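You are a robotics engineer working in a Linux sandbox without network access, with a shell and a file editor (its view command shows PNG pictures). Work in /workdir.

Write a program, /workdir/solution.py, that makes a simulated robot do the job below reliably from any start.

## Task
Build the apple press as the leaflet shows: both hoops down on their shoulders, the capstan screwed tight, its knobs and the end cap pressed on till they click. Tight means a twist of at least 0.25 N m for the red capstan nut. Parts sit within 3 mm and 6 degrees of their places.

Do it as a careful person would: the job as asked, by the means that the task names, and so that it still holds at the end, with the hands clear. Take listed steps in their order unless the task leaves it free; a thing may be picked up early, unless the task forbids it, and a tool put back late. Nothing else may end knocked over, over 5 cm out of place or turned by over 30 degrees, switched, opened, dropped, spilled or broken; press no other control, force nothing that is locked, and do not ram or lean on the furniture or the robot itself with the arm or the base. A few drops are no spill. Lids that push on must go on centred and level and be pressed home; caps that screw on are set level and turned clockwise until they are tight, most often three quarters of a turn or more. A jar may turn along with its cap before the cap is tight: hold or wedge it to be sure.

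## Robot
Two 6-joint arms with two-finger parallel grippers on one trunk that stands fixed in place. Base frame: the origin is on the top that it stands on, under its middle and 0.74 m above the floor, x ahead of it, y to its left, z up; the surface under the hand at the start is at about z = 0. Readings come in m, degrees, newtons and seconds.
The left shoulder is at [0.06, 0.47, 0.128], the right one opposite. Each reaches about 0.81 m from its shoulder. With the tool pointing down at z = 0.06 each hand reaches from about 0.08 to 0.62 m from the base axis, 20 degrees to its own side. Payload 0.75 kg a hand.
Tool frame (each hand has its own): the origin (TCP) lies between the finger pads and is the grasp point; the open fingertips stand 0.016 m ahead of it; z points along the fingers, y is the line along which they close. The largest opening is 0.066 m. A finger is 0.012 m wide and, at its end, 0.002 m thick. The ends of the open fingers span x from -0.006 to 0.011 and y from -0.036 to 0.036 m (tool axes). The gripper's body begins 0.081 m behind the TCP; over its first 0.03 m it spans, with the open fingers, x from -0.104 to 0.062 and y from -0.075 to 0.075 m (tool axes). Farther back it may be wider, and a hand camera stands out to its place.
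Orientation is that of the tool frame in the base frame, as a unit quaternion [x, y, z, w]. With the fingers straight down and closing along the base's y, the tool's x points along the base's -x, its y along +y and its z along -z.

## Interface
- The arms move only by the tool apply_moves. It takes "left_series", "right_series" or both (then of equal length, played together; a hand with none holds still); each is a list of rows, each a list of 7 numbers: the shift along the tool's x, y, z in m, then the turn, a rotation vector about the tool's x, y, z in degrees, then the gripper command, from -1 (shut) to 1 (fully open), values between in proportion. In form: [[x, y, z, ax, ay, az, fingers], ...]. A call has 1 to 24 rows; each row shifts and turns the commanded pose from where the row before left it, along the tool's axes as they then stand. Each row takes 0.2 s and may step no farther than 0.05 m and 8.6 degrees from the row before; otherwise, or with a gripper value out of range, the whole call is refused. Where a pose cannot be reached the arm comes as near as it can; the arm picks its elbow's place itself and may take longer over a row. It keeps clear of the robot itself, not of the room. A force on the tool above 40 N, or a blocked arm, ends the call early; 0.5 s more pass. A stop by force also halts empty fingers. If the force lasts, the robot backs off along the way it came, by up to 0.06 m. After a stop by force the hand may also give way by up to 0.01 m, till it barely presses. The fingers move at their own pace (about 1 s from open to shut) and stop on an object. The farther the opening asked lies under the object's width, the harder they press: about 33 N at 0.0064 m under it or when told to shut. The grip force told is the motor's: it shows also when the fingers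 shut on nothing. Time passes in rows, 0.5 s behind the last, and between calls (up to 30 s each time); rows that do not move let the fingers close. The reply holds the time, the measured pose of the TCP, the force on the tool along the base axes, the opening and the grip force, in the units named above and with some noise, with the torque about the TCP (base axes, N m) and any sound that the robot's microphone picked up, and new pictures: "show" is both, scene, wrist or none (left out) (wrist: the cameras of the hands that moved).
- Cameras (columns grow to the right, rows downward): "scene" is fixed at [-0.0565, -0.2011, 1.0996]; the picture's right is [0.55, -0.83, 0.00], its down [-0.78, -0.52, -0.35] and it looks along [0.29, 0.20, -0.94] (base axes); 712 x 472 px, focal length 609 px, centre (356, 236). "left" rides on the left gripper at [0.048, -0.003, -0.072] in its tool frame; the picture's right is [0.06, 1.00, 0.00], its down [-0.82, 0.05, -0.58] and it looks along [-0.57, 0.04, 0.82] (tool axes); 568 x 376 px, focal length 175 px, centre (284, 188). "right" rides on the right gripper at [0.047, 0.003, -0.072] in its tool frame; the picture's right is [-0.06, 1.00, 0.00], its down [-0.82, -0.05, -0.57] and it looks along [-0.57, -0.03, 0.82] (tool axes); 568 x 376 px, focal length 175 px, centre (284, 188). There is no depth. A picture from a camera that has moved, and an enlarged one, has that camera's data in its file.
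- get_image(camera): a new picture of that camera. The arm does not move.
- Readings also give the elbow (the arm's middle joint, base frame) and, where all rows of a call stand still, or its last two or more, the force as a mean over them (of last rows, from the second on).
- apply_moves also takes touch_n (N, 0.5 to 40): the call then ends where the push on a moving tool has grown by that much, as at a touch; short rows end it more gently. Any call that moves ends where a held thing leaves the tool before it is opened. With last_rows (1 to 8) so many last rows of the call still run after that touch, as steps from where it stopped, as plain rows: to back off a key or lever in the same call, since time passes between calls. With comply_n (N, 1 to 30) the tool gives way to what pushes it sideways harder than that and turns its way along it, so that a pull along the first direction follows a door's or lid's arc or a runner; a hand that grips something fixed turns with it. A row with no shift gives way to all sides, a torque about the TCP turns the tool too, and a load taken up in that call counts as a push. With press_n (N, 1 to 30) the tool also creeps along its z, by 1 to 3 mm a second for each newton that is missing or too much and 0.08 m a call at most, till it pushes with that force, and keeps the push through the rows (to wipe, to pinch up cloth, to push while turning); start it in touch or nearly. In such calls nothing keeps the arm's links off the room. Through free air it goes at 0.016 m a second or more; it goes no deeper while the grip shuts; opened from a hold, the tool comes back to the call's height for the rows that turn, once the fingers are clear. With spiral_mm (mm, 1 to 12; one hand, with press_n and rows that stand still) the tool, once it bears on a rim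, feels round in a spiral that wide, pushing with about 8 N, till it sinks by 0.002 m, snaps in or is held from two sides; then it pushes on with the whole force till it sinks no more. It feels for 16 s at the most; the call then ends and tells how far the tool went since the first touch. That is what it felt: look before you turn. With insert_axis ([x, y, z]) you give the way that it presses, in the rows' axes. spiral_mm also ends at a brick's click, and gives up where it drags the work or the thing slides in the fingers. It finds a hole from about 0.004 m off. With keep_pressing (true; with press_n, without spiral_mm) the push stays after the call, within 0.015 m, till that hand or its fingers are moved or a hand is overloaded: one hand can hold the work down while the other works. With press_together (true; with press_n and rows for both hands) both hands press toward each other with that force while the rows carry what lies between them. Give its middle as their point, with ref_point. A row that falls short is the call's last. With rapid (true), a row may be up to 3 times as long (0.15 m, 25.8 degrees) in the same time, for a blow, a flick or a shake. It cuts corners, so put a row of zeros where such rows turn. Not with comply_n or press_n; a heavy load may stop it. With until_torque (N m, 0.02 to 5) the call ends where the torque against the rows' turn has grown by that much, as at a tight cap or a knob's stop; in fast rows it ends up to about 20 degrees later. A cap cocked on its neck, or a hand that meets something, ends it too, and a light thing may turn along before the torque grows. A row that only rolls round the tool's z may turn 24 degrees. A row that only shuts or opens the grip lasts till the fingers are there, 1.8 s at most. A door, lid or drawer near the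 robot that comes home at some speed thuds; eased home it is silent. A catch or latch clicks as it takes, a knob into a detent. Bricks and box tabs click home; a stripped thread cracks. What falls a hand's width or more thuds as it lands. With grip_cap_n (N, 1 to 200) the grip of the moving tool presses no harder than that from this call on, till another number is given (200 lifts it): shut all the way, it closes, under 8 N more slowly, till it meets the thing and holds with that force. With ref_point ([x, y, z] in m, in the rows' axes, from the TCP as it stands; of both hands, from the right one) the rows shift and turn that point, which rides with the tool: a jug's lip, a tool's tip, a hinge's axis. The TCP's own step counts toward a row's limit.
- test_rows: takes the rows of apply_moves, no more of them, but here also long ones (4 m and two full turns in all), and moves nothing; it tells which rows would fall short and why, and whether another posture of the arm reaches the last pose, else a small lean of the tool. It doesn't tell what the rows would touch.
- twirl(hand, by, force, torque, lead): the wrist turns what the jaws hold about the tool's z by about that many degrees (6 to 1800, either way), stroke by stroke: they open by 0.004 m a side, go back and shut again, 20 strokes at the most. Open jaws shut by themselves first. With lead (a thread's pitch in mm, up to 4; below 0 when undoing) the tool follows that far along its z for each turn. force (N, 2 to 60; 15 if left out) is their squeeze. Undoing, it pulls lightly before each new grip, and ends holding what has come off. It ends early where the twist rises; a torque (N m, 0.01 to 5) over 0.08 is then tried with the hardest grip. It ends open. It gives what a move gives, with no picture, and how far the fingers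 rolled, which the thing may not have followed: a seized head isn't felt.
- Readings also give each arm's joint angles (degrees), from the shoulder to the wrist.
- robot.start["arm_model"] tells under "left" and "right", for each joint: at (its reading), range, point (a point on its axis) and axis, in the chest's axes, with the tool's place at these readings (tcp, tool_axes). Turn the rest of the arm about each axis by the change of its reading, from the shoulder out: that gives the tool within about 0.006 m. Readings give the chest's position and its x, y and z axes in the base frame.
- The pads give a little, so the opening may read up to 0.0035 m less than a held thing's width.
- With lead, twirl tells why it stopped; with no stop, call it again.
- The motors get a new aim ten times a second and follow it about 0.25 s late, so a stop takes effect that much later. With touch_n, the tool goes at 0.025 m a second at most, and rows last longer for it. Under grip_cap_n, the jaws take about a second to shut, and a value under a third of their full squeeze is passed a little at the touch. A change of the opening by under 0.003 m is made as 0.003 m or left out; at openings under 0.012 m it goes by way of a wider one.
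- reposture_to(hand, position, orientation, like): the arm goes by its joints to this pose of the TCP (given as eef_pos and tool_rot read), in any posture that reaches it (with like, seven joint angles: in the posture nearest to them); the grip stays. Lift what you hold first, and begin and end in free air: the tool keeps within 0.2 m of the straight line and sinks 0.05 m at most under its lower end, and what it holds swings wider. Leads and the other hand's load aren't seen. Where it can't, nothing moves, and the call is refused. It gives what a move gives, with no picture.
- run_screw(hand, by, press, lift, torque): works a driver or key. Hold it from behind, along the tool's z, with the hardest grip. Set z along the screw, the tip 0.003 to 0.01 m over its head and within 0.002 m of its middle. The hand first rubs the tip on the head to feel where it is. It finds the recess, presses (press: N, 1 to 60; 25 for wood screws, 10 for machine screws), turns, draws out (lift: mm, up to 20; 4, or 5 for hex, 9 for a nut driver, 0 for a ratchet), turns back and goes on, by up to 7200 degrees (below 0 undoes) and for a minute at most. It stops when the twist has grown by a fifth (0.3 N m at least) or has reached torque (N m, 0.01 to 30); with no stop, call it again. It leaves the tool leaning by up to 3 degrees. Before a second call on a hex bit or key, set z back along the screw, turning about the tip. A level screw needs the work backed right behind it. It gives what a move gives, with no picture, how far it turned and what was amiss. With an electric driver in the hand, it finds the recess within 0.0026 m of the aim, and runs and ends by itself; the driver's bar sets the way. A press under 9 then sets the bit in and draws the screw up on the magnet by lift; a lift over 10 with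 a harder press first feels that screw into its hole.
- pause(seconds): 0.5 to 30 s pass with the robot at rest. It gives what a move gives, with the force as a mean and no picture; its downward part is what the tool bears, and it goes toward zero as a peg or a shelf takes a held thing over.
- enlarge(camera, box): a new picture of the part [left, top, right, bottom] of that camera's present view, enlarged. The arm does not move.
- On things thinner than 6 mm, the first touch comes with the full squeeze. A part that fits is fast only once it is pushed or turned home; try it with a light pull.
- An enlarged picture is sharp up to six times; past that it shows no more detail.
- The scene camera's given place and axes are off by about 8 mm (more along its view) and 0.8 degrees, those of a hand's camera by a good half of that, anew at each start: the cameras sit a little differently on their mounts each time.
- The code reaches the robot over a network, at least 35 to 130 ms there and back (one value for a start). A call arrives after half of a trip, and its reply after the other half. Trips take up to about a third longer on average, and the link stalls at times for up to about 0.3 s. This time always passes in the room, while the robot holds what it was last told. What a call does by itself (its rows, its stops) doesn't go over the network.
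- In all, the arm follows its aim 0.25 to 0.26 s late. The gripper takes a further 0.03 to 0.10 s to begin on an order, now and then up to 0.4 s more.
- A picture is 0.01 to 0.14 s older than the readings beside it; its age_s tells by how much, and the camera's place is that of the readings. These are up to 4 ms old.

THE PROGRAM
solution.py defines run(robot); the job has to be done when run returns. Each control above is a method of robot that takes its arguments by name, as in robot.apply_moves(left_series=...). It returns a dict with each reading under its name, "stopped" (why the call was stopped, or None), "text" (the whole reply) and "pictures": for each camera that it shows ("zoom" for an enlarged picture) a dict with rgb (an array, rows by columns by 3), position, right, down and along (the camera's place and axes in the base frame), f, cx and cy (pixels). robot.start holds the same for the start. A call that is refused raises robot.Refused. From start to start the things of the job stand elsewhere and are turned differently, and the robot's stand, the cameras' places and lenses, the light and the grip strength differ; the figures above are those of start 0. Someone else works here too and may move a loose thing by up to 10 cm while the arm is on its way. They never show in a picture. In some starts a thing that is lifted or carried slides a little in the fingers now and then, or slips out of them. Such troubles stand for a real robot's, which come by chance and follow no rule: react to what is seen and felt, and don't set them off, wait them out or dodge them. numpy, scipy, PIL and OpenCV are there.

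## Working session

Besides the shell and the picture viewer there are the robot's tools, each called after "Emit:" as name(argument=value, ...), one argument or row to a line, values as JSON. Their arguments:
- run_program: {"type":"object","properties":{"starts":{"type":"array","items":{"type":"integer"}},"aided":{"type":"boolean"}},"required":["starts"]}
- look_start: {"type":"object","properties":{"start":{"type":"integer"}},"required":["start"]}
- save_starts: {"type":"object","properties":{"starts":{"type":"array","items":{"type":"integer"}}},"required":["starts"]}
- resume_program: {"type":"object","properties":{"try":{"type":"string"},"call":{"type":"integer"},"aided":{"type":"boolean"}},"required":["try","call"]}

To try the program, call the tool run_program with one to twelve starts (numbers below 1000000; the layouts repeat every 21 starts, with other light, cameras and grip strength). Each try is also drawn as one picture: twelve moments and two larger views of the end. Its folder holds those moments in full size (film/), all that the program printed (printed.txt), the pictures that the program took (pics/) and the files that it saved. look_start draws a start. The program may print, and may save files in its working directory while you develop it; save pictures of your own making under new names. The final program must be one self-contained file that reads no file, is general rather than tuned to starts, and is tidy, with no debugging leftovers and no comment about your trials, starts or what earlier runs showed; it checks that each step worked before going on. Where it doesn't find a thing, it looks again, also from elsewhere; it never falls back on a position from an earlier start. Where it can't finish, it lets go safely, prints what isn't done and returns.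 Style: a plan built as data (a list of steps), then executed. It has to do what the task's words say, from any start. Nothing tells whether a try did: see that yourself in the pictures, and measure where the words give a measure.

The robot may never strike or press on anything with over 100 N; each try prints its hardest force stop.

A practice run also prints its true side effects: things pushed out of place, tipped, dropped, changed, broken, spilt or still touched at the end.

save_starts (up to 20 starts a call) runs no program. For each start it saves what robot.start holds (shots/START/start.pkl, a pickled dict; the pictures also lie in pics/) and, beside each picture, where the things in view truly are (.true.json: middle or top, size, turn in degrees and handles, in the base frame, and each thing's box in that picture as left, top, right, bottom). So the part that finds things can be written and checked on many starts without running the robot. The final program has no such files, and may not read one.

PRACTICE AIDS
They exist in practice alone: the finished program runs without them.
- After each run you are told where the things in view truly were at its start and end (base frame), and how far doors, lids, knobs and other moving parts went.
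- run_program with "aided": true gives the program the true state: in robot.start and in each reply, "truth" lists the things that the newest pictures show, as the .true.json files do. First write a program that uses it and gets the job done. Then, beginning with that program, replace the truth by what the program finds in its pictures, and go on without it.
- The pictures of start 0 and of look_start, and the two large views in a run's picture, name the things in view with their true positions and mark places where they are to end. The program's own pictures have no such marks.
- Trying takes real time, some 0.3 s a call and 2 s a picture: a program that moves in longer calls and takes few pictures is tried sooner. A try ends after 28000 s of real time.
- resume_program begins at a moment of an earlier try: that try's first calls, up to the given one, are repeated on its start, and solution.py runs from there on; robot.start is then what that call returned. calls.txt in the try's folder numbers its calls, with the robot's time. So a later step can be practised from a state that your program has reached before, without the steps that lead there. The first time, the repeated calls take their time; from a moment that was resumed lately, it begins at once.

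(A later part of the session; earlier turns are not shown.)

```bash
cd /workdir; cat src/55_ways.py
```

```text
# ---------------------------------------------------------------- choosing arms and grasps

HOVER, LIFT = 0.045, 0.035      # how far back the hand looks before a grasp, and how far it lifts after it
APPROACH, RELEASE = 0.014, 0.009        # how much wider than the part the fingers stand
RELAY = 6.0     # what it costs to put a part down on its way and take it anew


@dataclass
class Seat:
    """Where a part is to go: any of the poses, given in the frame of the base."""
    base: Thing
    poses: np.ndarray
    mouth: float            # how high above its place the part begins to go in
    drop: float = 0.0       # how far it may slide home by itself
    clear: float = 0.01     # how far above the mouth it is lined up
    doors: tuple = ((0, 0, 0),)     # where, from there, it may come from
    yielding: tuple = ()    # things that give way to a finger

    @property
    def entry(self):
        return self.mouth + self.clear


@dataclass
class Choice:
    """A way to take a part or to put it down, and what speaks against it."""
    cost: float = np.inf
    pose: np.ndarray = None
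    drop: float = 0.0
    door: tuple = None
    thing: Thing = None
    hold: tuple = None
    seat: Seat = None

    def __lt__(self, other):
        return self.cost < other.cost


def strain(arm, poses):
    """How awkward the arm stands at each pose; infinite where it has no reach to spare."""
    joints = arm.joints_for(poses.reshape(-1, 4, 4))
    _, lift, elbow, roll, wrist, spin = joints.T / DEG
    cost = ((np.maximum(45 - elbow, 0) / 20) ** 2 + (np.maximum(40 - wrist, 0) / 20) ** 2 + (np.maximum(wrist - 105, 0) / 12) ** 2
            + (roll / 110) ** 2 + (spin / 170) ** 4 + (np.maximum(lift - 50, 0) / 12) ** 2)
    margin = (joints > LOWEST + 3 * DEG).all(1) & (joints < HIGHEST - 3 * DEG).all(1)
    return np.where(arm.allows(joints, 4 * DEG) & margin, cost, np.inf).reshape(poses.shape[:-2])


def handy(tools):
    """Whether the fingers point downward and close along a level line."""
    return (np.abs(tools[..., 2, 1]) < 0.2) & (tools[..., 2, 2] < -0.3)


def cramp(gap, least=0.003):
    """What it costs to have only this much room."""
    return np.inf if gap < least else 2 * max(0, 1 - (gap - least) / 0.008) ** 2


def cheapest(costs, finish, bound=np.inf):
    """The best of the choices that finish gives; it only adds to their costs, so the dear ones needn't be tried."""
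    best = Choice()
    for index in np.argsort(costs):
        if costs[index] >= min(best.cost, bound):
            break
        best = min(best, finish(index))
    return best


def backed(pose, distances):
    return np.array([pose @ shift(z=-distance) for distance in distances])


def raised(pose, heights):
    return np.array([shift(z=height) @ pose for height in heights])


class Ways:
    """Finds how a part can be taken from among the things, and how it can be put down among them."""

    def __init__(self, things):
        self.things, self.spaces = things, {}

    def space(self, near, *but):
        key = (*np.round(near[:2], 1), *but)
        if key not in self.spaces:
            self.spaces[key] = Space([thing for thing in self.things if thing not in but and (
                thing.kind is STAND or np.linalg.norm(thing.middle - near) < 0.35 + thing.kind.mesh.radius)])
        return self.spaces[key]

    def take(self, arm, thing, grasp, bound=np.inf):
        """The choice holds the thing's pose that the grasp belongs to."""
        poses = thing.pose @ thing.kind.twins
        tools = poses @ grasp.pose
        if not handy(tools).any():
            return Choice()
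        costs = np.maximum(strain(arm, tools), strain(arm, shift(z=LIFT) @ tools)) + np.where(handy(tools), 0, np.inf)
        opening = min(grasp.width + APPROACH, WIDEST)

        def finish(index):
            joints = arm.joints_for(backed(tools[index], np.linspace(0, HOVER, 4)))
            gaps = self.space(thing.middle, thing).gaps(arm, joints, opening)
            if thing not in self.spaces:
                self.spaces[thing] = Space([thing], floor=-1)
            own = self.spaces[thing].gaps(arm, joints[:2], opening).min()
            return Choice(costs[index] + cramp(gaps.min()) + cramp(gaps[-1], 0.009) + cramp(own + 0.008, 0.01), poses[index])

        return cheapest(costs, finish, bound)

    def put(self, arm, seat, kind, grasp, bound=np.inf, but=None):
        """The choice holds the part's pose in the frame of the seat's base."""
        tools = seat.base.pose @ seat.poses @ grasp.pose
        costs = np.maximum(strain(arm, shift(z=seat.drop) @ tools), strain(arm, shift(z=seat.entry) @ tools))
        opening, load = min(grasp.width + RELEASE, WIDEST), Thing(kind, inv(grasp.pose))
        heights = np.unique(np.r_[np.arange(0, seat.entry, 0.008), seat.drop, seat.entry])

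        def finish(index):
            space = self.space(tools[index][:3, 3], but, *seat.yielding)
            gaps = space.gaps(arm, arm.joints_for(raised(tools[index], heights)), opening)
            gaps, best = np.minimum.accumulate(gaps[::-1])[::-1], Choice()
            for height, gap in zip(heights[heights <= seat.drop], gaps):
                cost = costs[index] + cramp(gap) + height / 0.04
                if cost < best.cost:
                    away = backed(shift(z=height) @ tools[index], (0.01, 0.025, HOVER))
                    best = min(best, Choice(cost + cramp(space.gaps(arm, arm.joints_for(away), opening).min()), seat.poses[index], height))
            entry = shift(z=seat.entry) @ tools[index]
            for door in seat.doors if best.pose is not None else ():
                offset = (seat.base.pose @ best.pose)[:3, :3] @ door
                joints = arm.joints_for(np.array([shift(*offset * share) @ entry for share in (1, 0.5)]))
                if (space.gaps(arm, joints, grasp.width, load) > [0.008, 0.002]).all():
                    return replace(best, door=door)
            return Choice()

        return cheapest(costs, finish, bound)


class Journey:
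    """How one of some like parts gets to a seat: in one go, or by stops on the bench at which a hand takes it anew."""

    def __init__(self, things, arms, parts, seat):
        self.ways, self.parts, self.kind = Ways(things), parts, parts[0].kind
        self.holds = list(itertools.product(arms, self.kind.grasps))
        self.penalties = np.array([grasp.penalty for _, grasp in self.holds])
        but = parts[0] if len(parts) == 1 else None
        self.direct = self.penalties + [self.ways.put(arm, seat, self.kind, grasp, but=but).cost for arm, grasp in self.holds]

    def pick(self, parts, onward):
        """The cheapest way to take one of the parts, given what the rest of the way costs with each hold."""
        def finish(index):
            best = Choice()
            for part in parts:
                best = min(best, replace(self.ways.take(self.holds[index][0], part, self.holds[index][1], best.cost), thing=part))
            return replace(best, cost=best.cost + onward[index], hold=self.holds[index])

        return cheapest(onward, finish)

    def first_pick(self):
        best = self.pick(self.parts, self.direct)
        return best if best.cost < RELAY + self.direct.min() + 2 else min(best, self.pick(self.parts, self.onward))

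    def stops(self):
        """Poses of the part on free spots of the bench, and what each costs for want of room or of a firm stand."""
        spots = np.array([(x, y) for x in np.arange(0.06, 0.5, 0.015) for y in np.arange(-0.36, 0.37, 0.015)])
        points = np.vstack([carry(thing.pose, thing.kind.skin) for thing in self.ways.things])
        room = cKDTree(points[points[:, 2] < PARTS_TOP, :2]).query(spots)[0]
        stops, costs, taken = [], [], np.zeros(len(spots), bool)
        for index in np.argsort(0.1 * np.abs(spots[:, 1]) - np.minimum(room, 0.1)):
            for rest in () if taken[index] else self.kind.rests:
                upright = rest[2, 2] > 0.9
                spare = room[index] - np.linalg.norm(carry(rest, self.kind.mesh.points)[:, :2], axis=1).max()
                for yaw in np.arange(0, 360 / self.kind.turns if upright else 360, 30) * DEG if spare > 0.015 else ():
                    stops.append(flat(*spots[index], yaw) @ rest)
                    costs.append(max(0, 2 - spare / 0.025) + 1.5 * (not upright))
            if not taken[index]:
                taken |= np.linalg.norm(spots - spots[index], axis=1) < 0.08
        return np.array(stops), np.array(costs)

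    def at_stops(self, arm, grasp):
        """What it costs to have the part at each stop with this grasp, as far as the arm and the bench decide that."""
        stops, costs = self.stops
        tools = stops[:, None] @ self.kind.twins @ grasp.pose
        spheres = hand_spheres(round(min(grasp.width + APPROACH, WIDEST), 3))
        fits = handy(tools)
        fits[fits] = (tools[fits][:, 2, :3] @ spheres[:, :3].T + tools[fits][:, 2, 3:] - spheres[:, 3]).min(1) > 0.001
        strains = np.full(fits.shape, np.inf)
        if fits.any():
            strains[fits] = np.maximum(strain(arm, tools[fits]), strain(arm, shift(z=LIFT) @ tools[fits]))
        return strains.min(1) + costs

    def table(self):
        return np.stack([self.at_stops(*hold) for hold in self.holds], 1)

    def onward(self):
        """What the way to the seat costs with each hold, by up to two stops."""
        costs = self.direct
        for _ in range(2):
            from_stops = (self.table + costs).min(1, keepdims=True)
            costs = np.minimum(costs, (self.table + from_stops).min(0) + RELAY + self.penalties)
        return costs

    def stop(self, arm, grasp, bench):
        """The best seat on the bench for the part as the hand now holds it."""
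        def finish(index):
            seat = Seat(bench, self.stops[0][index] @ self.kind.twins, 0, clear=0.02)
            cost = self.ways.put(arm, seat, self.kind, grasp).cost + 2 * self.stops[1][index]
            if cost < np.inf:
                cost += self.pick([Thing(self.kind, self.stops[0][index])], self.onward).cost
            return Choice(cost, seat=seat)

        costs = self.at_stops(arm, grasp) + (self.table + self.onward).min(1)
        costs[np.argsort(costs)[60:]] = np.inf
        return cheapest(costs, finish)
```

```bash
cd /workdir; cat src/60_cell.py
```

```text
# ---------------------------------------------------------------- knowing where things are

PAN_VIEWS = ((0, 0.22, 0.24, 0), (35, 0.2, 0.2, 70), (35, 0.09, 0.25, 140), (0, 0.06, 0.24, -30), (-40, 0.1, 0.25, -140),
             (-35, 0.2, 0.21, -70), (0, 0.3, 0.19, 30), (10, 0.12, 0.3, 0))     # bearing, distance, height, spin
ERROR_SPREADS = np.r_[[0.05] * 6, [0.005] * 3, [0.008] * 3, [0.004] * 3, [0.015] * 12]
NUDGE_SPREADS = [0.003] * 3 + [0.012] * 3
GRIP_SPREADS = np.array([0.002, 0.0006, 0.002, 0.02, 0.06, 0.02])


def facing(point, place, spin):
    """The tool's pose at a place from which the hand's camera sees the point just above the fingers."""
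    way = unit(point - place)
    return shift(*place) @ turn(np.arctan2(way[1], way[0]) * Z) @ turn(np.arccos(way[2]) * Y) @ turn(spin * Z) @ turn(0.2 * Y)


def turned_to(picture, thing):
    """The camera's pose, turned so that the thing's silhouette covers most of its colour."""
    small = picture.shrunk(min(1, 600 / picture.size[0]))
    image, corner = stamp(small, thing.kind.mesh, inv(small.pose) @ thing.pose)
    slack = np.full(2, int(0.12 * small.f))
    values = window(tints(small)[thing.kind.tint] - np.float32(0.4), corner - slack, image.shape[::-1] + 2 * slack)
    place = cv2.minMaxLoc(cv2.matchTemplate(values, image.astype(np.float32), cv2.TM_CCORR))[3]
    was = small.project(thing.middle)
    return picture.pose @ turn_onto(*(unit(np.r_[pixel - small.centre, small.f]) for pixel in (was + place - slack, was)))


def whitened(covariance, error):
    return np.linalg.solve(np.linalg.cholesky(covariance), error)


class Cell:
    """The robot, and what it knows of the things on its bench."""

    def __init__(self, robot):
        self.robot = robot
        self.arms = [Arm(robot, 'left'), Arm(robot, 'right')]
        self.bench = Thing(STAND, np.eye(4))
        self.fixed, self.built, self.loose = [self.bench], [], []
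        self.pan = None
        self.askew = np.eye(4)      # from the scene camera's given pose to its true one

    def things(self):
        return self.fixed + [self.pan] * bool(self.pan) + self.built + self.loose

    def missing(self, least=SURE):
        """The kinds of the parts whose places aren't known that surely, one entry for each part."""
        known = [thing.kind for thing in self.built + self.loose if thing.rating > least]
        known += [arm.load.kind for arm in self.arms if arm.load]
        return [kind for kind in LOOSE for _ in range(kind.count - known.count(kind))]

    def displace(self, thing, move):
        for moved in [thing] + self.built * (thing is self.pan):
            moved.pose = move @ moved.pose

    # moving

    def travel(self, arm, joints, alone=True):
        """Takes an arm to these joint angles; unless both are needed, the other one gets out of the way first."""
        other = self.arms[self.arms[0] is arm]
        if alone:
            self.park(other)
        if arm.adrift:
            arm.anchor()
        middles, radii = arm_spheres(other, other.joints, other.opening, other.load)
        shell = middles[0, :, None] + radii[:, None, None] * unit(np.array(list(itertools.product((-1, 0, 1), repeat=3))))
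        height = PARTS_TOP if self.pan else LEAFLET_TOP
        stopped = arm.follow(Space(self.things(), [shell.reshape(-1, 3)]).route(arm, joints, height))
        if stopped:
            raise Trouble(f'the {arm.side} arm was stopped on its way: {stopped}')

    def park(self, arm):
        if np.abs(arm.joints - PARKED).max() > 4 * DEG:
            self.travel(arm, PARKED, alone=False)

    # pictures

    def overhead(self):
        """The scene camera's view, put together from enlarged pictures."""
        whole = self.robot.get_image(camera='scene')['pictures']['scene']['rgb']
        high, wide = whole.shape[0] // 4, whole.shape[1] // 4
        tiles, rows = [], []
        for top in range(0, 4 * high, high):
            rows.append([])
            for left in range(0, 4 * wide, wide):
                tiles.append(self.robot.enlarge(camera='scene', box=[left, top, left + wide, top + high])['pictures']['zoom'])
                ratios = (whole[top:top + high, left:left + wide] + 1.0) / (cv2.resize(tiles[-1]['rgb'], (wide, high)) + 1.0)
                rows[-1].append(np.minimum(tiles[-1]['rgb'] * np.median(ratios, axis=(0, 1)), 255).astype(np.uint8))
        picture = Picture(dict(tiles[0], rgb=np.vstack([np.hstack(row) for row in rows])))
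        picture.pose = picture.told @ self.askew
        return picture

    def shoot(self, arm, points=None, margin=8):
        """A picture of the hand's camera, enlarged to these points or else to the view ahead of the fingers."""
        lens = arm.lens
        if points is None:
            middle, half = lens.size * [0.5, 0], lens.size * 0.36
        else:
            pixels = np.clip(lens.pixels(carry(inv(arm.camera()), points)), 0, lens.size)
            middle = (pixels.min(0) + pixels.max(0)) / 2
            half = lens.size / 2 * np.clip(((np.ptp(pixels, axis=0) + 2 * margin) / lens.size).max(), 1 / 6, 1)
        middle = np.clip(middle, half, lens.size - half)
        picture = Picture(self.robot.enlarge(camera=arm.side, box=np.r_[middle - half, middle + half].tolist())['pictures']['zoom'])
        picture.pose, picture.doubt = arm.camera(), 0.003
        hand = inv(picture.pose) @ arm.tool()
        picture.covers = [(finger_mesh(arm.opening + 0.002 * bool(arm.load)), hand)]
        if arm.load:
            picture.covers.append((arm.load.kind.mesh, hand @ arm.load.pose))
        return picture

    def blockers(self, picture, middle, but=None):
        back = inv(picture.pose)
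        return [(thing.kind.mesh, back @ thing.pose) for thing in self.things() if thing is not but
                and thing.kind is not STAND and np.linalg.norm(thing.middle - middle) < 0.12 + thing.kind.mesh.radius]

    def sight(self, arm, picture, thing, slack=0.006):
        """Corrects the arm's pose and the thing's place by a picture of the hand's camera; gives the match's score."""
        tool, middle = arm.tool(), thing.middle

        def moves(x):
            return tool @ twist(x[:6]) @ inv(tool), about(middle, flat(*x[6:]))

        def poses_of(x):
            nudge, move = moves(x)
            return [inv(nudge @ picture.pose) @ move @ thing.pose]

        reach = max(slack * picture.f / np.linalg.norm(middle - picture.pose[:3, 3]), 6)
        found = fit([(picture, thing.kind.mesh, picture.covers + self.blockers(picture, middle, thing))], poses_of,
                    NUDGE_SPREADS + [slack / 2, slack / 2, 0.03 if thing.kind.turns < 24 else 1e-4], np.geomspace(reach, 3, 3))
        if found.score > DOUBTFUL:
            nudge, move = moves(found.x)
            arm.nudge, picture.pose = nudge @ arm.nudge, nudge @ picture.pose
            self.displace(thing, move)
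        return found.score

    def examine(self, arm, thing, spin=0.02):
        """Measures how a built part sits on the press; gives the match's score."""
        picture = self.shoot(arm, np.vstack([carry(other.pose, other.kind.mesh.points) for other in (self.pan, thing)]), 4)
        self.sight(arm, picture, self.pan, 0.004)
        seen, scale = inv(picture.pose) @ thing.pose, picture.f / np.linalg.norm(thing.middle - picture.pose[:3, 3])
        found = fit([(picture, thing.kind.mesh, picture.covers + self.blockers(picture, thing.middle, thing))],
                    lambda x: [seen @ twist(x)], [0.001, 0.001, 0.003, 0.02, 0.02, spin], np.geomspace((0.004 + 0.06 * spin) * scale, 3, 4))
        if found.score > DOUBTFUL:
            thing.pose = thing.pose @ twist(found.x)
        return found.score

    def gauge(self, arm, picture, slacks=(1.0, 3.0)):
        """Measures how the part lies in the hand; a wider slack counts only if it fits clearly better. Gives the score."""
        load, (fingers, hand) = arm.load, picture.covers[0]
        middle = carry(arm.tool() @ load.pose, load.kind.mesh.middle)
        scale, found = picture.f / np.linalg.norm(middle - picture.pose[:3, 3]), None
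        for slack in slacks:
            wider = fit([(picture, load.kind.mesh, [(fingers, hand)] + self.blockers(picture, middle))],
                        lambda x: [hand @ about(PAD, twist(x)) @ load.pose], slack * GRIP_SPREADS,
                        np.geomspace(max(slack * 0.005 * scale, 3), 3, 3))
            if found is None or wider.score > found.score + 0.09:
                found = wider
        if found.score > DOUBTFUL:
            load.pose = about(PAD, twist(found.x)) @ load.pose
            picture.covers[1] = load.kind.mesh, hand @ load.pose
        return found.score

    # the start

    def find_fixed(self, picture):
        search = Search(picture, self.things())
        for kind, least in ((LEAFLET, 0.17), (PAN, DOUBTFUL), (RACK, DOUBTFUL)):
            if not any(thing.kind is kind for thing in self.things()):
                for thing in search.find([kind], least)[:1]:
                    if kind is PAN:
                        self.pan = thing
                    else:
                        self.fixed.append(thing)

    def find_fingers(self, arm):
        """Where the camera sits on the hand, as the fingertips show it."""
        targets = []
        for opening in (0.03, WIDEST):
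            arm.grip(opening)
            arm.send([arm.aim] * 2)
            picture = self.shoot(arm, carry(arm.tool(), [[0, 0.04, 0.018], [0, -0.04, 0.018], [-0.01, 0, -0.01]]))
            targets.append((picture, finger_mesh(arm.opening, False), []))
        found = fit(targets, lambda x: [inv(twist(x) @ arm.mount)] * 2, ERROR_SPREADS[6:12], (60, 30, 12, 5))
        arm.errors[6:12] = found.x
        return found

    def view_pan(self, arm):
        """Looks at the pan from many postures; gives the joints, the pan's pose to the camera and its covariance."""
        views, middle = [], self.pan.pose[:3, 3]
        toward, space = unit((middle - arm.shoulder) * [1, 1, 0]), Space(self.things(), floor=PARTS_TOP)
        for bearing, distance, height, spin in PAN_VIEWS:
            place = middle - distance * carry(turn(arm.sign * bearing * DEG * Z), toward) + height * Z
            joints = arm.joints_for(facing(middle + 0.04 * Z, place, arm.sign * spin * DEG))
            if space.gaps(arm, joints, WIDEST)[0] > 0.025:
                self.travel(arm, joints)
                picture = self.shoot(arm, carry(self.pan.pose, PAN.mesh.points), 22)
                seen = inv(turned_to(picture, self.pan)) @ self.pan.pose
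                found = fit([(picture, PAN.mesh, picture.covers)], lambda x: [seen @ twist(x)], [0.01] * 3 + [0.05] * 3, (24, 12, 6, 3))
                if found.score > SURE:
                    views.append((arm.joints, seen @ twist(found.x), found.covariance + np.diag([0.2 * MM] * 3 + [0.08 * DEG] * 3) ** 2))
        return views

    def calibrate(self):
        """Finds the arms' errors and the pan's place together; tells whether the views agree."""
        mounts = [self.find_fingers(arm) for arm in self.arms]
        views = [self.view_pan(arm) for arm in self.arms]
        self.park(self.arms[1])

        def residuals(x):
            back, parts = inv(self.pan.pose @ flat(*x[-3:])), []
            for arm, errors, mount, seen in zip(self.arms, x[:-3].reshape(2, -1), mounts, views):
                cameras = arm.camera(np.array([view[0] for view in seen]), errors)
                parts += [whitened(covariance, six_of(back @ camera @ pose)) for camera, (_, pose, covariance) in zip(cameras, seen)]
                parts += [whitened(mount.covariance, errors[6:12] - mount.x), errors / ERROR_SPREADS]
            return np.concatenate([*parts, x[-3:] / [0.02, 0.02, 0.1]])

        if min(map(len, views)) < 4:
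            return False
        result = least_squares(residuals, np.r_[self.arms[0].errors, self.arms[1].errors, 0, 0, 0], loss='soft_l1', x_scale=0.01, max_nfev=40)
        if np.percentile(np.abs(result.fun), 90) > 4:
            return False
        self.pan.pose = self.pan.pose @ flat(*result.x[-3:])
        for arm, errors in zip(self.arms, result.x[:-3].reshape(2, -1)):
            arm.errors = errors
        return True

    def begin(self):
        """Clears the view, finds the pan and calibrates arms and cameras on it."""
        for arm in self.arms:
            self.park(arm)
        for _ in range(3):
            self.pan, self.fixed = None, self.fixed[:1]
            self.find_fixed(self.overhead())
            if self.pan and self.calibrate():
                break
        else:
            raise Trouble('the pan was not found')
        picture = self.overhead()
        start = turned_to(picture, self.pan)
        found = fit([(picture, PAN.mesh, [])], lambda x: [inv(about(self.pan.middle, twist(x)) @ start) @ self.pan.pose],
                    [0.008] * 3 + [0.014] * 3, (16, 8, 4))
        picture.pose = about(self.pan.middle, twist(found.x)) @ start
        self.askew, self.fixed = inv(picture.told) @ picture.pose, self.fixed[:1]
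        self.find_fixed(picture)
        self.take_stock(picture)

    # the loose parts

    def review(self, picture, reach=np.inf):
        """Brings the loose things within reach of the camera up to date with a picture, and adds those that were missing."""
        def distance(thing):
            return np.linalg.norm(thing.middle - picture.pose[:3, 3])

        search, close = Search(picture, [thing for thing in self.things() if thing not in self.loose]), reach < np.inf
        for thing in sorted(self.loose, key=distance):
            share = search.shows(thing)
            if distance(thing) < reach and share > 0.5:
                seen = search.confirm(thing)
                if seen.rating > DOUBTFUL:
                    thing.pose, thing.rating = seen.pose, max(seen.rating, thing.rating) + 0.08 * close
                elif share > 0.8 and (close or search.shows(thing, 'bench') > 0.5):
                    self.loose.remove(thing)
                    continue
                elif share > 0.8:
                    thing.rating = min(thing.rating, SURE)
            search.accept(thing)
        self.loose += search.find(self.missing())
        for kind in LOOSE:
            rivals = sorted((thing for thing in self.loose if thing.kind is kind), key=lambda thing: -thing.rating)
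            used = [thing.kind for thing in self.built + [arm.load for arm in self.arms if arm.load]].count(kind)
            for thing in rivals[kind.count - used:]:
                self.loose.remove(thing)

    def inspect(self, point):
        """Looks at a place on the bench with the nearer hand that can; tells whether one could."""
        space = Space(self.things(), floor=PARTS_TOP)
        for arm in sorted(self.arms, key=lambda arm: np.linalg.norm(arm.shoulder - point)):
            toward = unit((point - arm.shoulder) * [1, 1, 0])
            for back, height in ((0.02, 0.19), (0.08, 0.19), (0.15, 0.2), (0.05, 0.25), (-0.05, 0.22), (0.22, 0.22)):
                joints = arm.joints_for(facing(point, point - back * toward + height * Z, 0) @ turn(0.15 * Y))
                if not arm.load and space.gaps(arm, joints, WIDEST)[0] > 0.025:
                    arm.fingers, arm.nudge = WIDEST, np.eye(4)
                    self.travel(arm, joints)
                    self.review(self.shoot(arm), 0.4)
                    return True
        return False

    def take_stock(self, picture=None):
        """Finds the loose parts from above; the hands look for those that are hidden or unclear there."""
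        if picture is None:
            for arm in self.arms:
                self.park(arm)
            picture = self.overhead()
        self.review(picture)
        spots = np.array([(x, y, 0) for x in np.arange(0.04, 0.6, 0.17) for y in np.arange(-0.42, 0.45, 0.21)])
        for thing in [thing for thing in self.loose if thing.rating <= SURE]:
            if thing in self.loose and thing.rating <= SURE:
                self.inspect(thing.middle * [1, 1, 0])
        racks = [thing.pose[:3, 3] for thing in self.fixed if thing.kind is RACK and STAVE in self.missing(0)]
        bench = cv2.blur(cv2.dilate(tints(picture.shrunk(0.1))['bench'].astype(np.float32), disc(4)), (25, 25))
        pixels = picture.project(spots)
        clear = picture.sample(bench, 0.1 * pixels[None])[0] * picture.inside(pixels, 100)
        for point in racks + list(spots[np.argsort(clear - 0.3 * (spots[:, 1] > 0) + 0.3 * spots[:, 0])]):
            if self.missing(0):
                self.inspect(point)
```

```bash
cd /workdir; cat src/70_hands.py src/75_screw.py src/80_plan.py
```

```text
# ---------------------------------------------------------------- taking and putting down

DOWN = -Z


def creep(arm, pose, **options):
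    """Goes slowly to a pose unless it meets something hard; gives the distance that is left."""
    arm.move(pose, 0.005, touch_n=20, **options)
    return np.linalg.norm(arm.miss(pose))


def settle(arm, pose, tolerance=0.0012, point=PAD, tries=4):
    """Goes to a pose in free air, and again as long as the arm comes to rest too far from it."""
    for _ in range(tries):
        if np.linalg.norm(arm.miss(pose, point)) > tolerance and arm.move(pose):
            raise Trouble('the hand met something')


def close_on(arm, thing, grasp):
    """Takes the open fingers from where they look at a thing to its grasp, and shuts them."""
    pose = thing.pose @ grasp.pose
    settle(arm, pose @ shift(z=-0.6 * HOVER), 0.0025, tries=2)
    for _ in range(3):
        if not 0.0018 < creep(arm, pose) < 0.007:
            break
    if arm.miss(pose) @ pose[:3, 2] > 0.004 or np.linalg.norm(arm.miss(pose)) > 0.006:
        raise Trouble(f'the fingers did not get round the {thing.kind.name}')
    arm.grip(0)
    if not -0.005 < arm.opening - grasp.width < 0.003:
        arm.grip(grasp.width + APPROACH)
        raise Trouble(f'the fingers missed the {thing.kind.name}')


def let_go(arm, wider=RELEASE):
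    """Opens the fingers a little and draws the hand back, and towards the shoulder if the arm is too short otherwise."""
    arm.grip(arm.opening + wider + 0.001)
    arm.load = None
    home = unit((arm.shoulder - arm.tool()[:3, 3]) * [1, 1, 0])
    for back, inward in ((HOVER, 0), (0.8 * HOVER, 0), (0.8 * HOVER, 0.005), (0.6 * HOVER, 0.007), (0.4 * HOVER, 0.007)):
        pose = shift(*inward * home) @ arm.tool() @ shift(z=-back)
        if arm.allows(arm.joints_for(pose)):
            break
    arm.move(pose, 0.009)


def take(cell, arm, thing, grasp):
    """Grasps a loose thing and lifts it; tells whether it was still where the grasp was planned for."""
    planned = thing.pose
    arm.fingers, arm.nudge = min(grasp.width + APPROACH, WIDEST), np.eye(4)
    cell.travel(arm, arm.joints_for(planned @ grasp.pose @ shift(z=-HOVER)))
    for _ in range(2):
        cell.review(cell.shoot(arm), 0.3)
        if thing not in cell.loose or np.linalg.norm(thing.pose[:3, 3] - planned[:3, 3]) > 0.02:
            return False
        if cell.sight(arm, cell.shoot(arm, carry(thing.pose, thing.kind.mesh.points), 12), thing) > DOUBTFUL:
            break
    else:
        cell.loose.remove(thing)
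        return False
    if thing.kind.turns == 24 and thing.pose[2, 2] > 0.9:
        thing.pose = frame(planned[:3, :3], thing.pose[:3, 3])
    close_on(arm, thing, grasp)
    held = inv(arm.tool()) @ thing.pose
    held[1, 3] -= (held @ grasp.pose)[1, 3]
    cell.loose.remove(thing)
    arm.load = Thing(thing.kind, held)
    if arm.move(shift(z=LIFT) @ arm.tool(), 0.007):
        raise Trouble(f'the {thing.kind.name} did not come up')
    return True


def held(arm):
    """The grasp as it turned out."""
    return Grasp(inv(arm.load.pose), arm.opening + 0.001)


def fetch(cell, kind, seat):
    """Takes whichever part of this kind has the easiest way to the seat, anew if need be; gives the arm that holds it."""
    for _ in range(7):
        if not any(thing.kind is kind for thing in cell.loose):
            cell.take_stock()
        parts = [thing for thing in cell.loose if thing.kind is kind]
        journey = Journey(cell.things(), cell.arms, parts, seat) if parts else None
        pick = journey.first_pick() if parts else Choice()
        if pick.cost == np.inf:
            raise Trouble(f'no {kind.name} was found that a hand can bring')
        (arm, grasp), pick.thing.pose = pick.hold, pick.pose
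        if take(cell, arm, pick.thing, grasp):
            cell.gauge(arm, cell.shoot(arm, load_points(arm), 12), (1.5, 4))
            journey.ways = Ways(cell.things())
            cost = journey.ways.put(arm, seat, kind, held(arm)).cost + grasp.penalty
            stop = journey.stop(arm, held(arm), cell.bench) if cost > RELAY + journey.direct.min() else Choice()
            if cost < stop.cost + RELAY:
                return arm
            if stop.seat is None:
                raise Trouble(f'the {kind.name} lies badly in the hand')
            Placing(cell, arm, stop.seat).set_down()
    raise Trouble(f'the {kind.name} was never where it had been seen')


def load_points(arm):
    return carry(arm.tool() @ arm.load.pose, arm.load.kind.mesh.points)


class Placing:
    """Takes the part that a hand holds to its seat."""

    def __init__(self, cell, arm, seat):
        self.cell, self.arm, self.seat, self.kind = cell, arm, seat, arm.load.kind
        self.choice = Ways(cell.things()).put(arm, seat, self.kind, held(arm))
        if self.choice.pose is None:
            raise Trouble(f'the {self.kind.name} lies badly in the hand')
        self.foot = self.kind.mesh.middle * [1, 1, 0]

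    @property
    def place(self):
        return self.seat.base.pose @ self.choice.pose

    @property
    def point(self):
        """The middle of the part's foot in the tool's frame."""
        return carry(self.arm.load.pose, self.foot)

    def tool_at(self, height, x=0.0, y=0.0):
        return self.place @ shift(x, y, height) @ inv(self.arm.load.pose)

    def offset(self):
        """Where the part's foot is, seen from its place."""
        return carry(inv(self.place) @ self.arm.tool(), self.point) - self.foot

    def look(self, slack, grip_slacks):
        """Measures the held part and the base that it goes on in one picture."""
        cell, arm, base = self.cell, self.arm, self.seat.base
        picture = cell.shoot(arm, np.vstack([load_points(arm), carry(base.pose, base.kind.mesh.points)]), 4)
        if cell.gauge(arm, picture, grip_slacks) < DOUBTFUL / 2:
            raise Trouble(f'the {self.kind.name} does not show in the hand')
        if cell.sight(arm, picture, base, slack) < DOUBTFUL:
            raise Trouble(f'the {base.kind.name} does not show where it was')

    def line_up(self, height, tolerance, x=0.0, y=0.0):
        """Brings the foot to this height over its place."""
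        arm, goal = self.arm, self.tool_at(height, x, y)
        for attempt in range(4):
            off = arm.miss(goal, self.point)
            if attempt == 0 or abs(off[2]) > 0.0012 + tolerance or np.hypot(*off[:2]) > 0.004:
                if arm.move(goal, 0.008):
                    raise Trouble(f'the {self.kind.name} met something on its way')
            elif np.hypot(*off[:2]) > tolerance:
                arm.inch(self.point, off)

    def present(self):
        """Brings the part by way of its door to just above the seat's mouth."""
        x, y, z = self.choice.door
        self.arm.nudge = np.eye(4)
        self.cell.travel(self.arm, self.arm.joints_for(self.tool_at(self.seat.entry + z, x, y)))
        self.look(0.006, (0.5, 2))
        if any(self.choice.door):
            self.line_up(self.seat.entry + z, 0.004, x, y)
        self.line_up(self.seat.entry, 0.002)

    def feel_in(self, depth=0.0055):
        """Sets the part lightly on the mouth and, unless it goes in at once, feels round; tells whether it is in."""
        arm, mouth = self.arm, self.seat.mouth
        self.line_up(mouth + 0.0035, 0.0006)
        arm.move(shift(*arm.miss(self.tool_at(mouth - 0.0025), self.point) * [0.3, 0.3, 1]) @ arm.tool(), 0.003, free=False)
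        if self.offset()[2] > mouth - 0.004:
            shares = np.linspace(0, 1, 23)[1:]
            spiral = 0.003 * np.minimum(1.3 * shares, 8 * (1 - shares)) * np.exp(17j * shares)
            heights = mouth - 0.002 - (depth - 0.002) * shares
            arm.follow(arm.joints_for(np.array([self.tool_at(h, s.real, s.imag) for h, s in zip(heights, spiral)])), free=False)
        return self.offset()[2] < mouth - depth / 2

    def enter(self):
        for attempt in range(6):
            if attempt % 2 == 0:
                self.present()
            self.look(0.003, (0.1, 1.5))
            if self.feel_in():
                return
            self.arm.move(shift(z=self.seat.entry - self.offset()[2]) @ self.arm.tool(), 0.005)
        raise Trouble(f'the {self.kind.name} did not go in')

    def lower(self):
        """Lowers the part as far as the hand has room."""
        if self.offset()[2] > self.choice.drop + 0.003:
            creep(self.arm, self.tool_at(self.choice.drop + 0.001), free=False)

    def set_down(self):
        """Stands the part on the bench."""
        cell, arm = self.cell, self.arm
        arm.nudge = np.eye(4)
        cell.travel(arm, arm.joints_for(shift(z=self.seat.entry) @ self.tool_at(0)))
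        cell.gauge(arm, cell.shoot(arm, load_points(arm), 12))
        settle(arm, shift(z=0.008) @ self.tool_at(0), 0.002, tries=2)
        creep(arm, shift(z=-0.003) @ self.tool_at(0), free=False)
        off = carry(arm.tool() @ arm.load.pose, self.foot) - carry(self.place, self.foot)
        let_go(arm)
        cell.loose.append(Thing(self.kind, shift(*off[:2]) @ self.place))


# ---------------------------------------------------------------- the capstan

STROKE = np.arange(0, 331, 7.5) * DEG
PITCH = 0.002
HUB_GRASPS = grasps((0, 0, 13), 31, (0, 180, -20, 20, 160, 200), np.arange(-40, 41, 10) * DEG)


def round_spindle(cell, tool, angle, sink=0.0):
    """The tool's pose after a clockwise turn with the nut."""
    return about(cell.pan.pose[:3, 3], flat(0, 0, -angle, -sink - PITCH * angle / (2 * np.pi))) @ tool


def span(cell, arm, tool):
    """How far an arm can turn the nut from this pose."""
    easy = strain(arm, np.array([round_spindle(cell, tool, angle) for angle in STROKE])) < 4
    return STROKE[max(np.append(easy, False).argmin() - 1, 0)]


def grip_hub(cell, nut):
    """Takes the nut's hub with the hand that gets the longest stroke."""
    options = [(arm, grasp) for arm in cell.arms for grasp in HUB_GRASPS]
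    costs = [6 + 0.7 * grasp.penalty + 0.6 * (np.abs(arm.joints - PARKED).max() < 0.1) - span(cell, arm, nut.pose @ grasp.pose)
             for arm, grasp in options]
    space, opening = Space(cell.things()), 0.031 + APPROACH

    def finish(index):
        arm, grasp = options[index]
        gaps = space.gaps(arm, arm.joints_for(backed(nut.pose @ grasp.pose, np.linspace(0, HOVER, 5))), opening)
        return Choice(costs[index] + 0.2 * cramp(gaps.min(), 0.002), hold=options[index])

    choice = cheapest(costs, finish)
    if choice.hold is None:
        raise Trouble('no hand can get at the capstan')
    arm, grasp = choice.hold
    arm.fingers = opening
    cell.travel(arm, arm.joints_for(nut.pose @ grasp.pose @ shift(z=-HOVER)))
    if cell.examine(arm, nut, 0.1) < DOUBTFUL:
        raise Trouble('the capstan does not show on the spindle')
    close_on(arm, nut, grasp)
    return arm


def wind(cell, arm, nut, height):
    """Turns the gripped nut as far as the arm goes, gently where it is near this height; tells whether it is tight."""
    start = arm.tool()
    whole = span(cell, arm, start)
    free = np.clip((nut.pose[2, 3] - height - 0.0012) / PITCH * 2 * np.pi, 0, whole)
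    angles = np.r_[np.arange(0, free, 7.5 * DEG), np.arange(free, whole + 1e-6, 2.5 * DEG)][1:]
    poses = [round_spindle(cell, start, angle, min(0.003, 0.008 * angle)) for angle in angles]
    tight = bool(poses and arm.follow(arm.joints_for(np.array(poses)), free=False, until_torque=0.35)) and tighten(cell, arm)
    turned = -yaw_of(arm.tool() @ inv(start)) % (2 * np.pi)
    nut.pose = round_spindle(cell, nut.pose, turned if turned < whole + 0.3 else 0)
    return tight


def tighten(cell, arm):
    """Turns on in small steps till the twist is well over what is asked, then eases off; tells whether it got there."""
    start = arm.tool()
    for angle in np.arange(1.5, 45, 1.5) * DEG:
        joints = arm.joints_for(round_spindle(cell, start, angle, 0.002))
        if not arm.allows(joints, -2 * DEG) or arm.follow([joints] * 3, free=False):
            return False
        if arm.torque[2] > 0.8:
            arm.follow([arm.joints] * 2, free=False)
            return True
    return False


def screw_down(cell, arm, nut, height):
    """Screws the nut, which the hand holds on the thread, down to this height and tightens it."""
    for _ in range(30):
        tight = wind(cell, arm, nut, height)
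        let_go(arm, APPROACH)
        if tight:
            return
        arm = grip_hub(cell, nut)
    raise Trouble('the capstan did not get tight')


# ---------------------------------------------------------------- the job

POCKETS = np.array([turn(k * 45 * DEG * Z) @ shift(BASKET * MM, 0, SOLE * MM) for k in range(8)])


def pocket(pan, pose):
    return Seat(pan, pose[None], (RIM - SOLE) * MM, 0.008, doors=((0, 0, 0), (0.035, 0, 0.005), (0, 0, 0.085)))


def hardest_pocket(cell, kind):
    """The empty pocket that would be hardest to get at once all the others are filled."""
    staves = [Thing(STAVE, cell.pan.pose @ pose) for pose in POCKETS]
    filled = [thing for thing in cell.built if thing.kind is STAVE]
    ways, costs = Ways([thing for thing in cell.things() if thing not in filled] + staves), {}
    waiting = [thing.middle for thing in cell.loose if thing.kind is STAVE] or [cell.pan.middle]
    far = {arm: np.mean(np.linalg.norm(waiting - arm.shoulder, axis=1) > 0.6) for arm in cell.arms}
    for k, stave in enumerate(staves):
        if all(np.linalg.norm(stave.middle - thing.middle) > 0.02 for thing in filled):
            costs[k] = np.inf
            for arm, grasp in sorted(itertools.product(cell.arms, STAVE.grasps), key=lambda pair: pair[1].penalty):
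                extra = grasp.penalty + RELAY * far[arm]
                costs[k] = min(costs[k], extra + ways.put(arm, pocket(cell.pan, POCKETS[k]), STAVE, grasp, costs[k] - extra, stave).cost)
    return pocket(cell.pan, POCKETS[max(costs, key=costs.get)])


def on_axis(height, mouth, drop):
    """A seat round the spindle; the heights of the part's place and of the mouth, and its greatest drop, are in mm."""
    def seat(cell, kind):
        return Seat(cell.pan, shift(z=height * MM) @ kind.twins, (mouth - height) * MM, drop * MM)
    return seat
```

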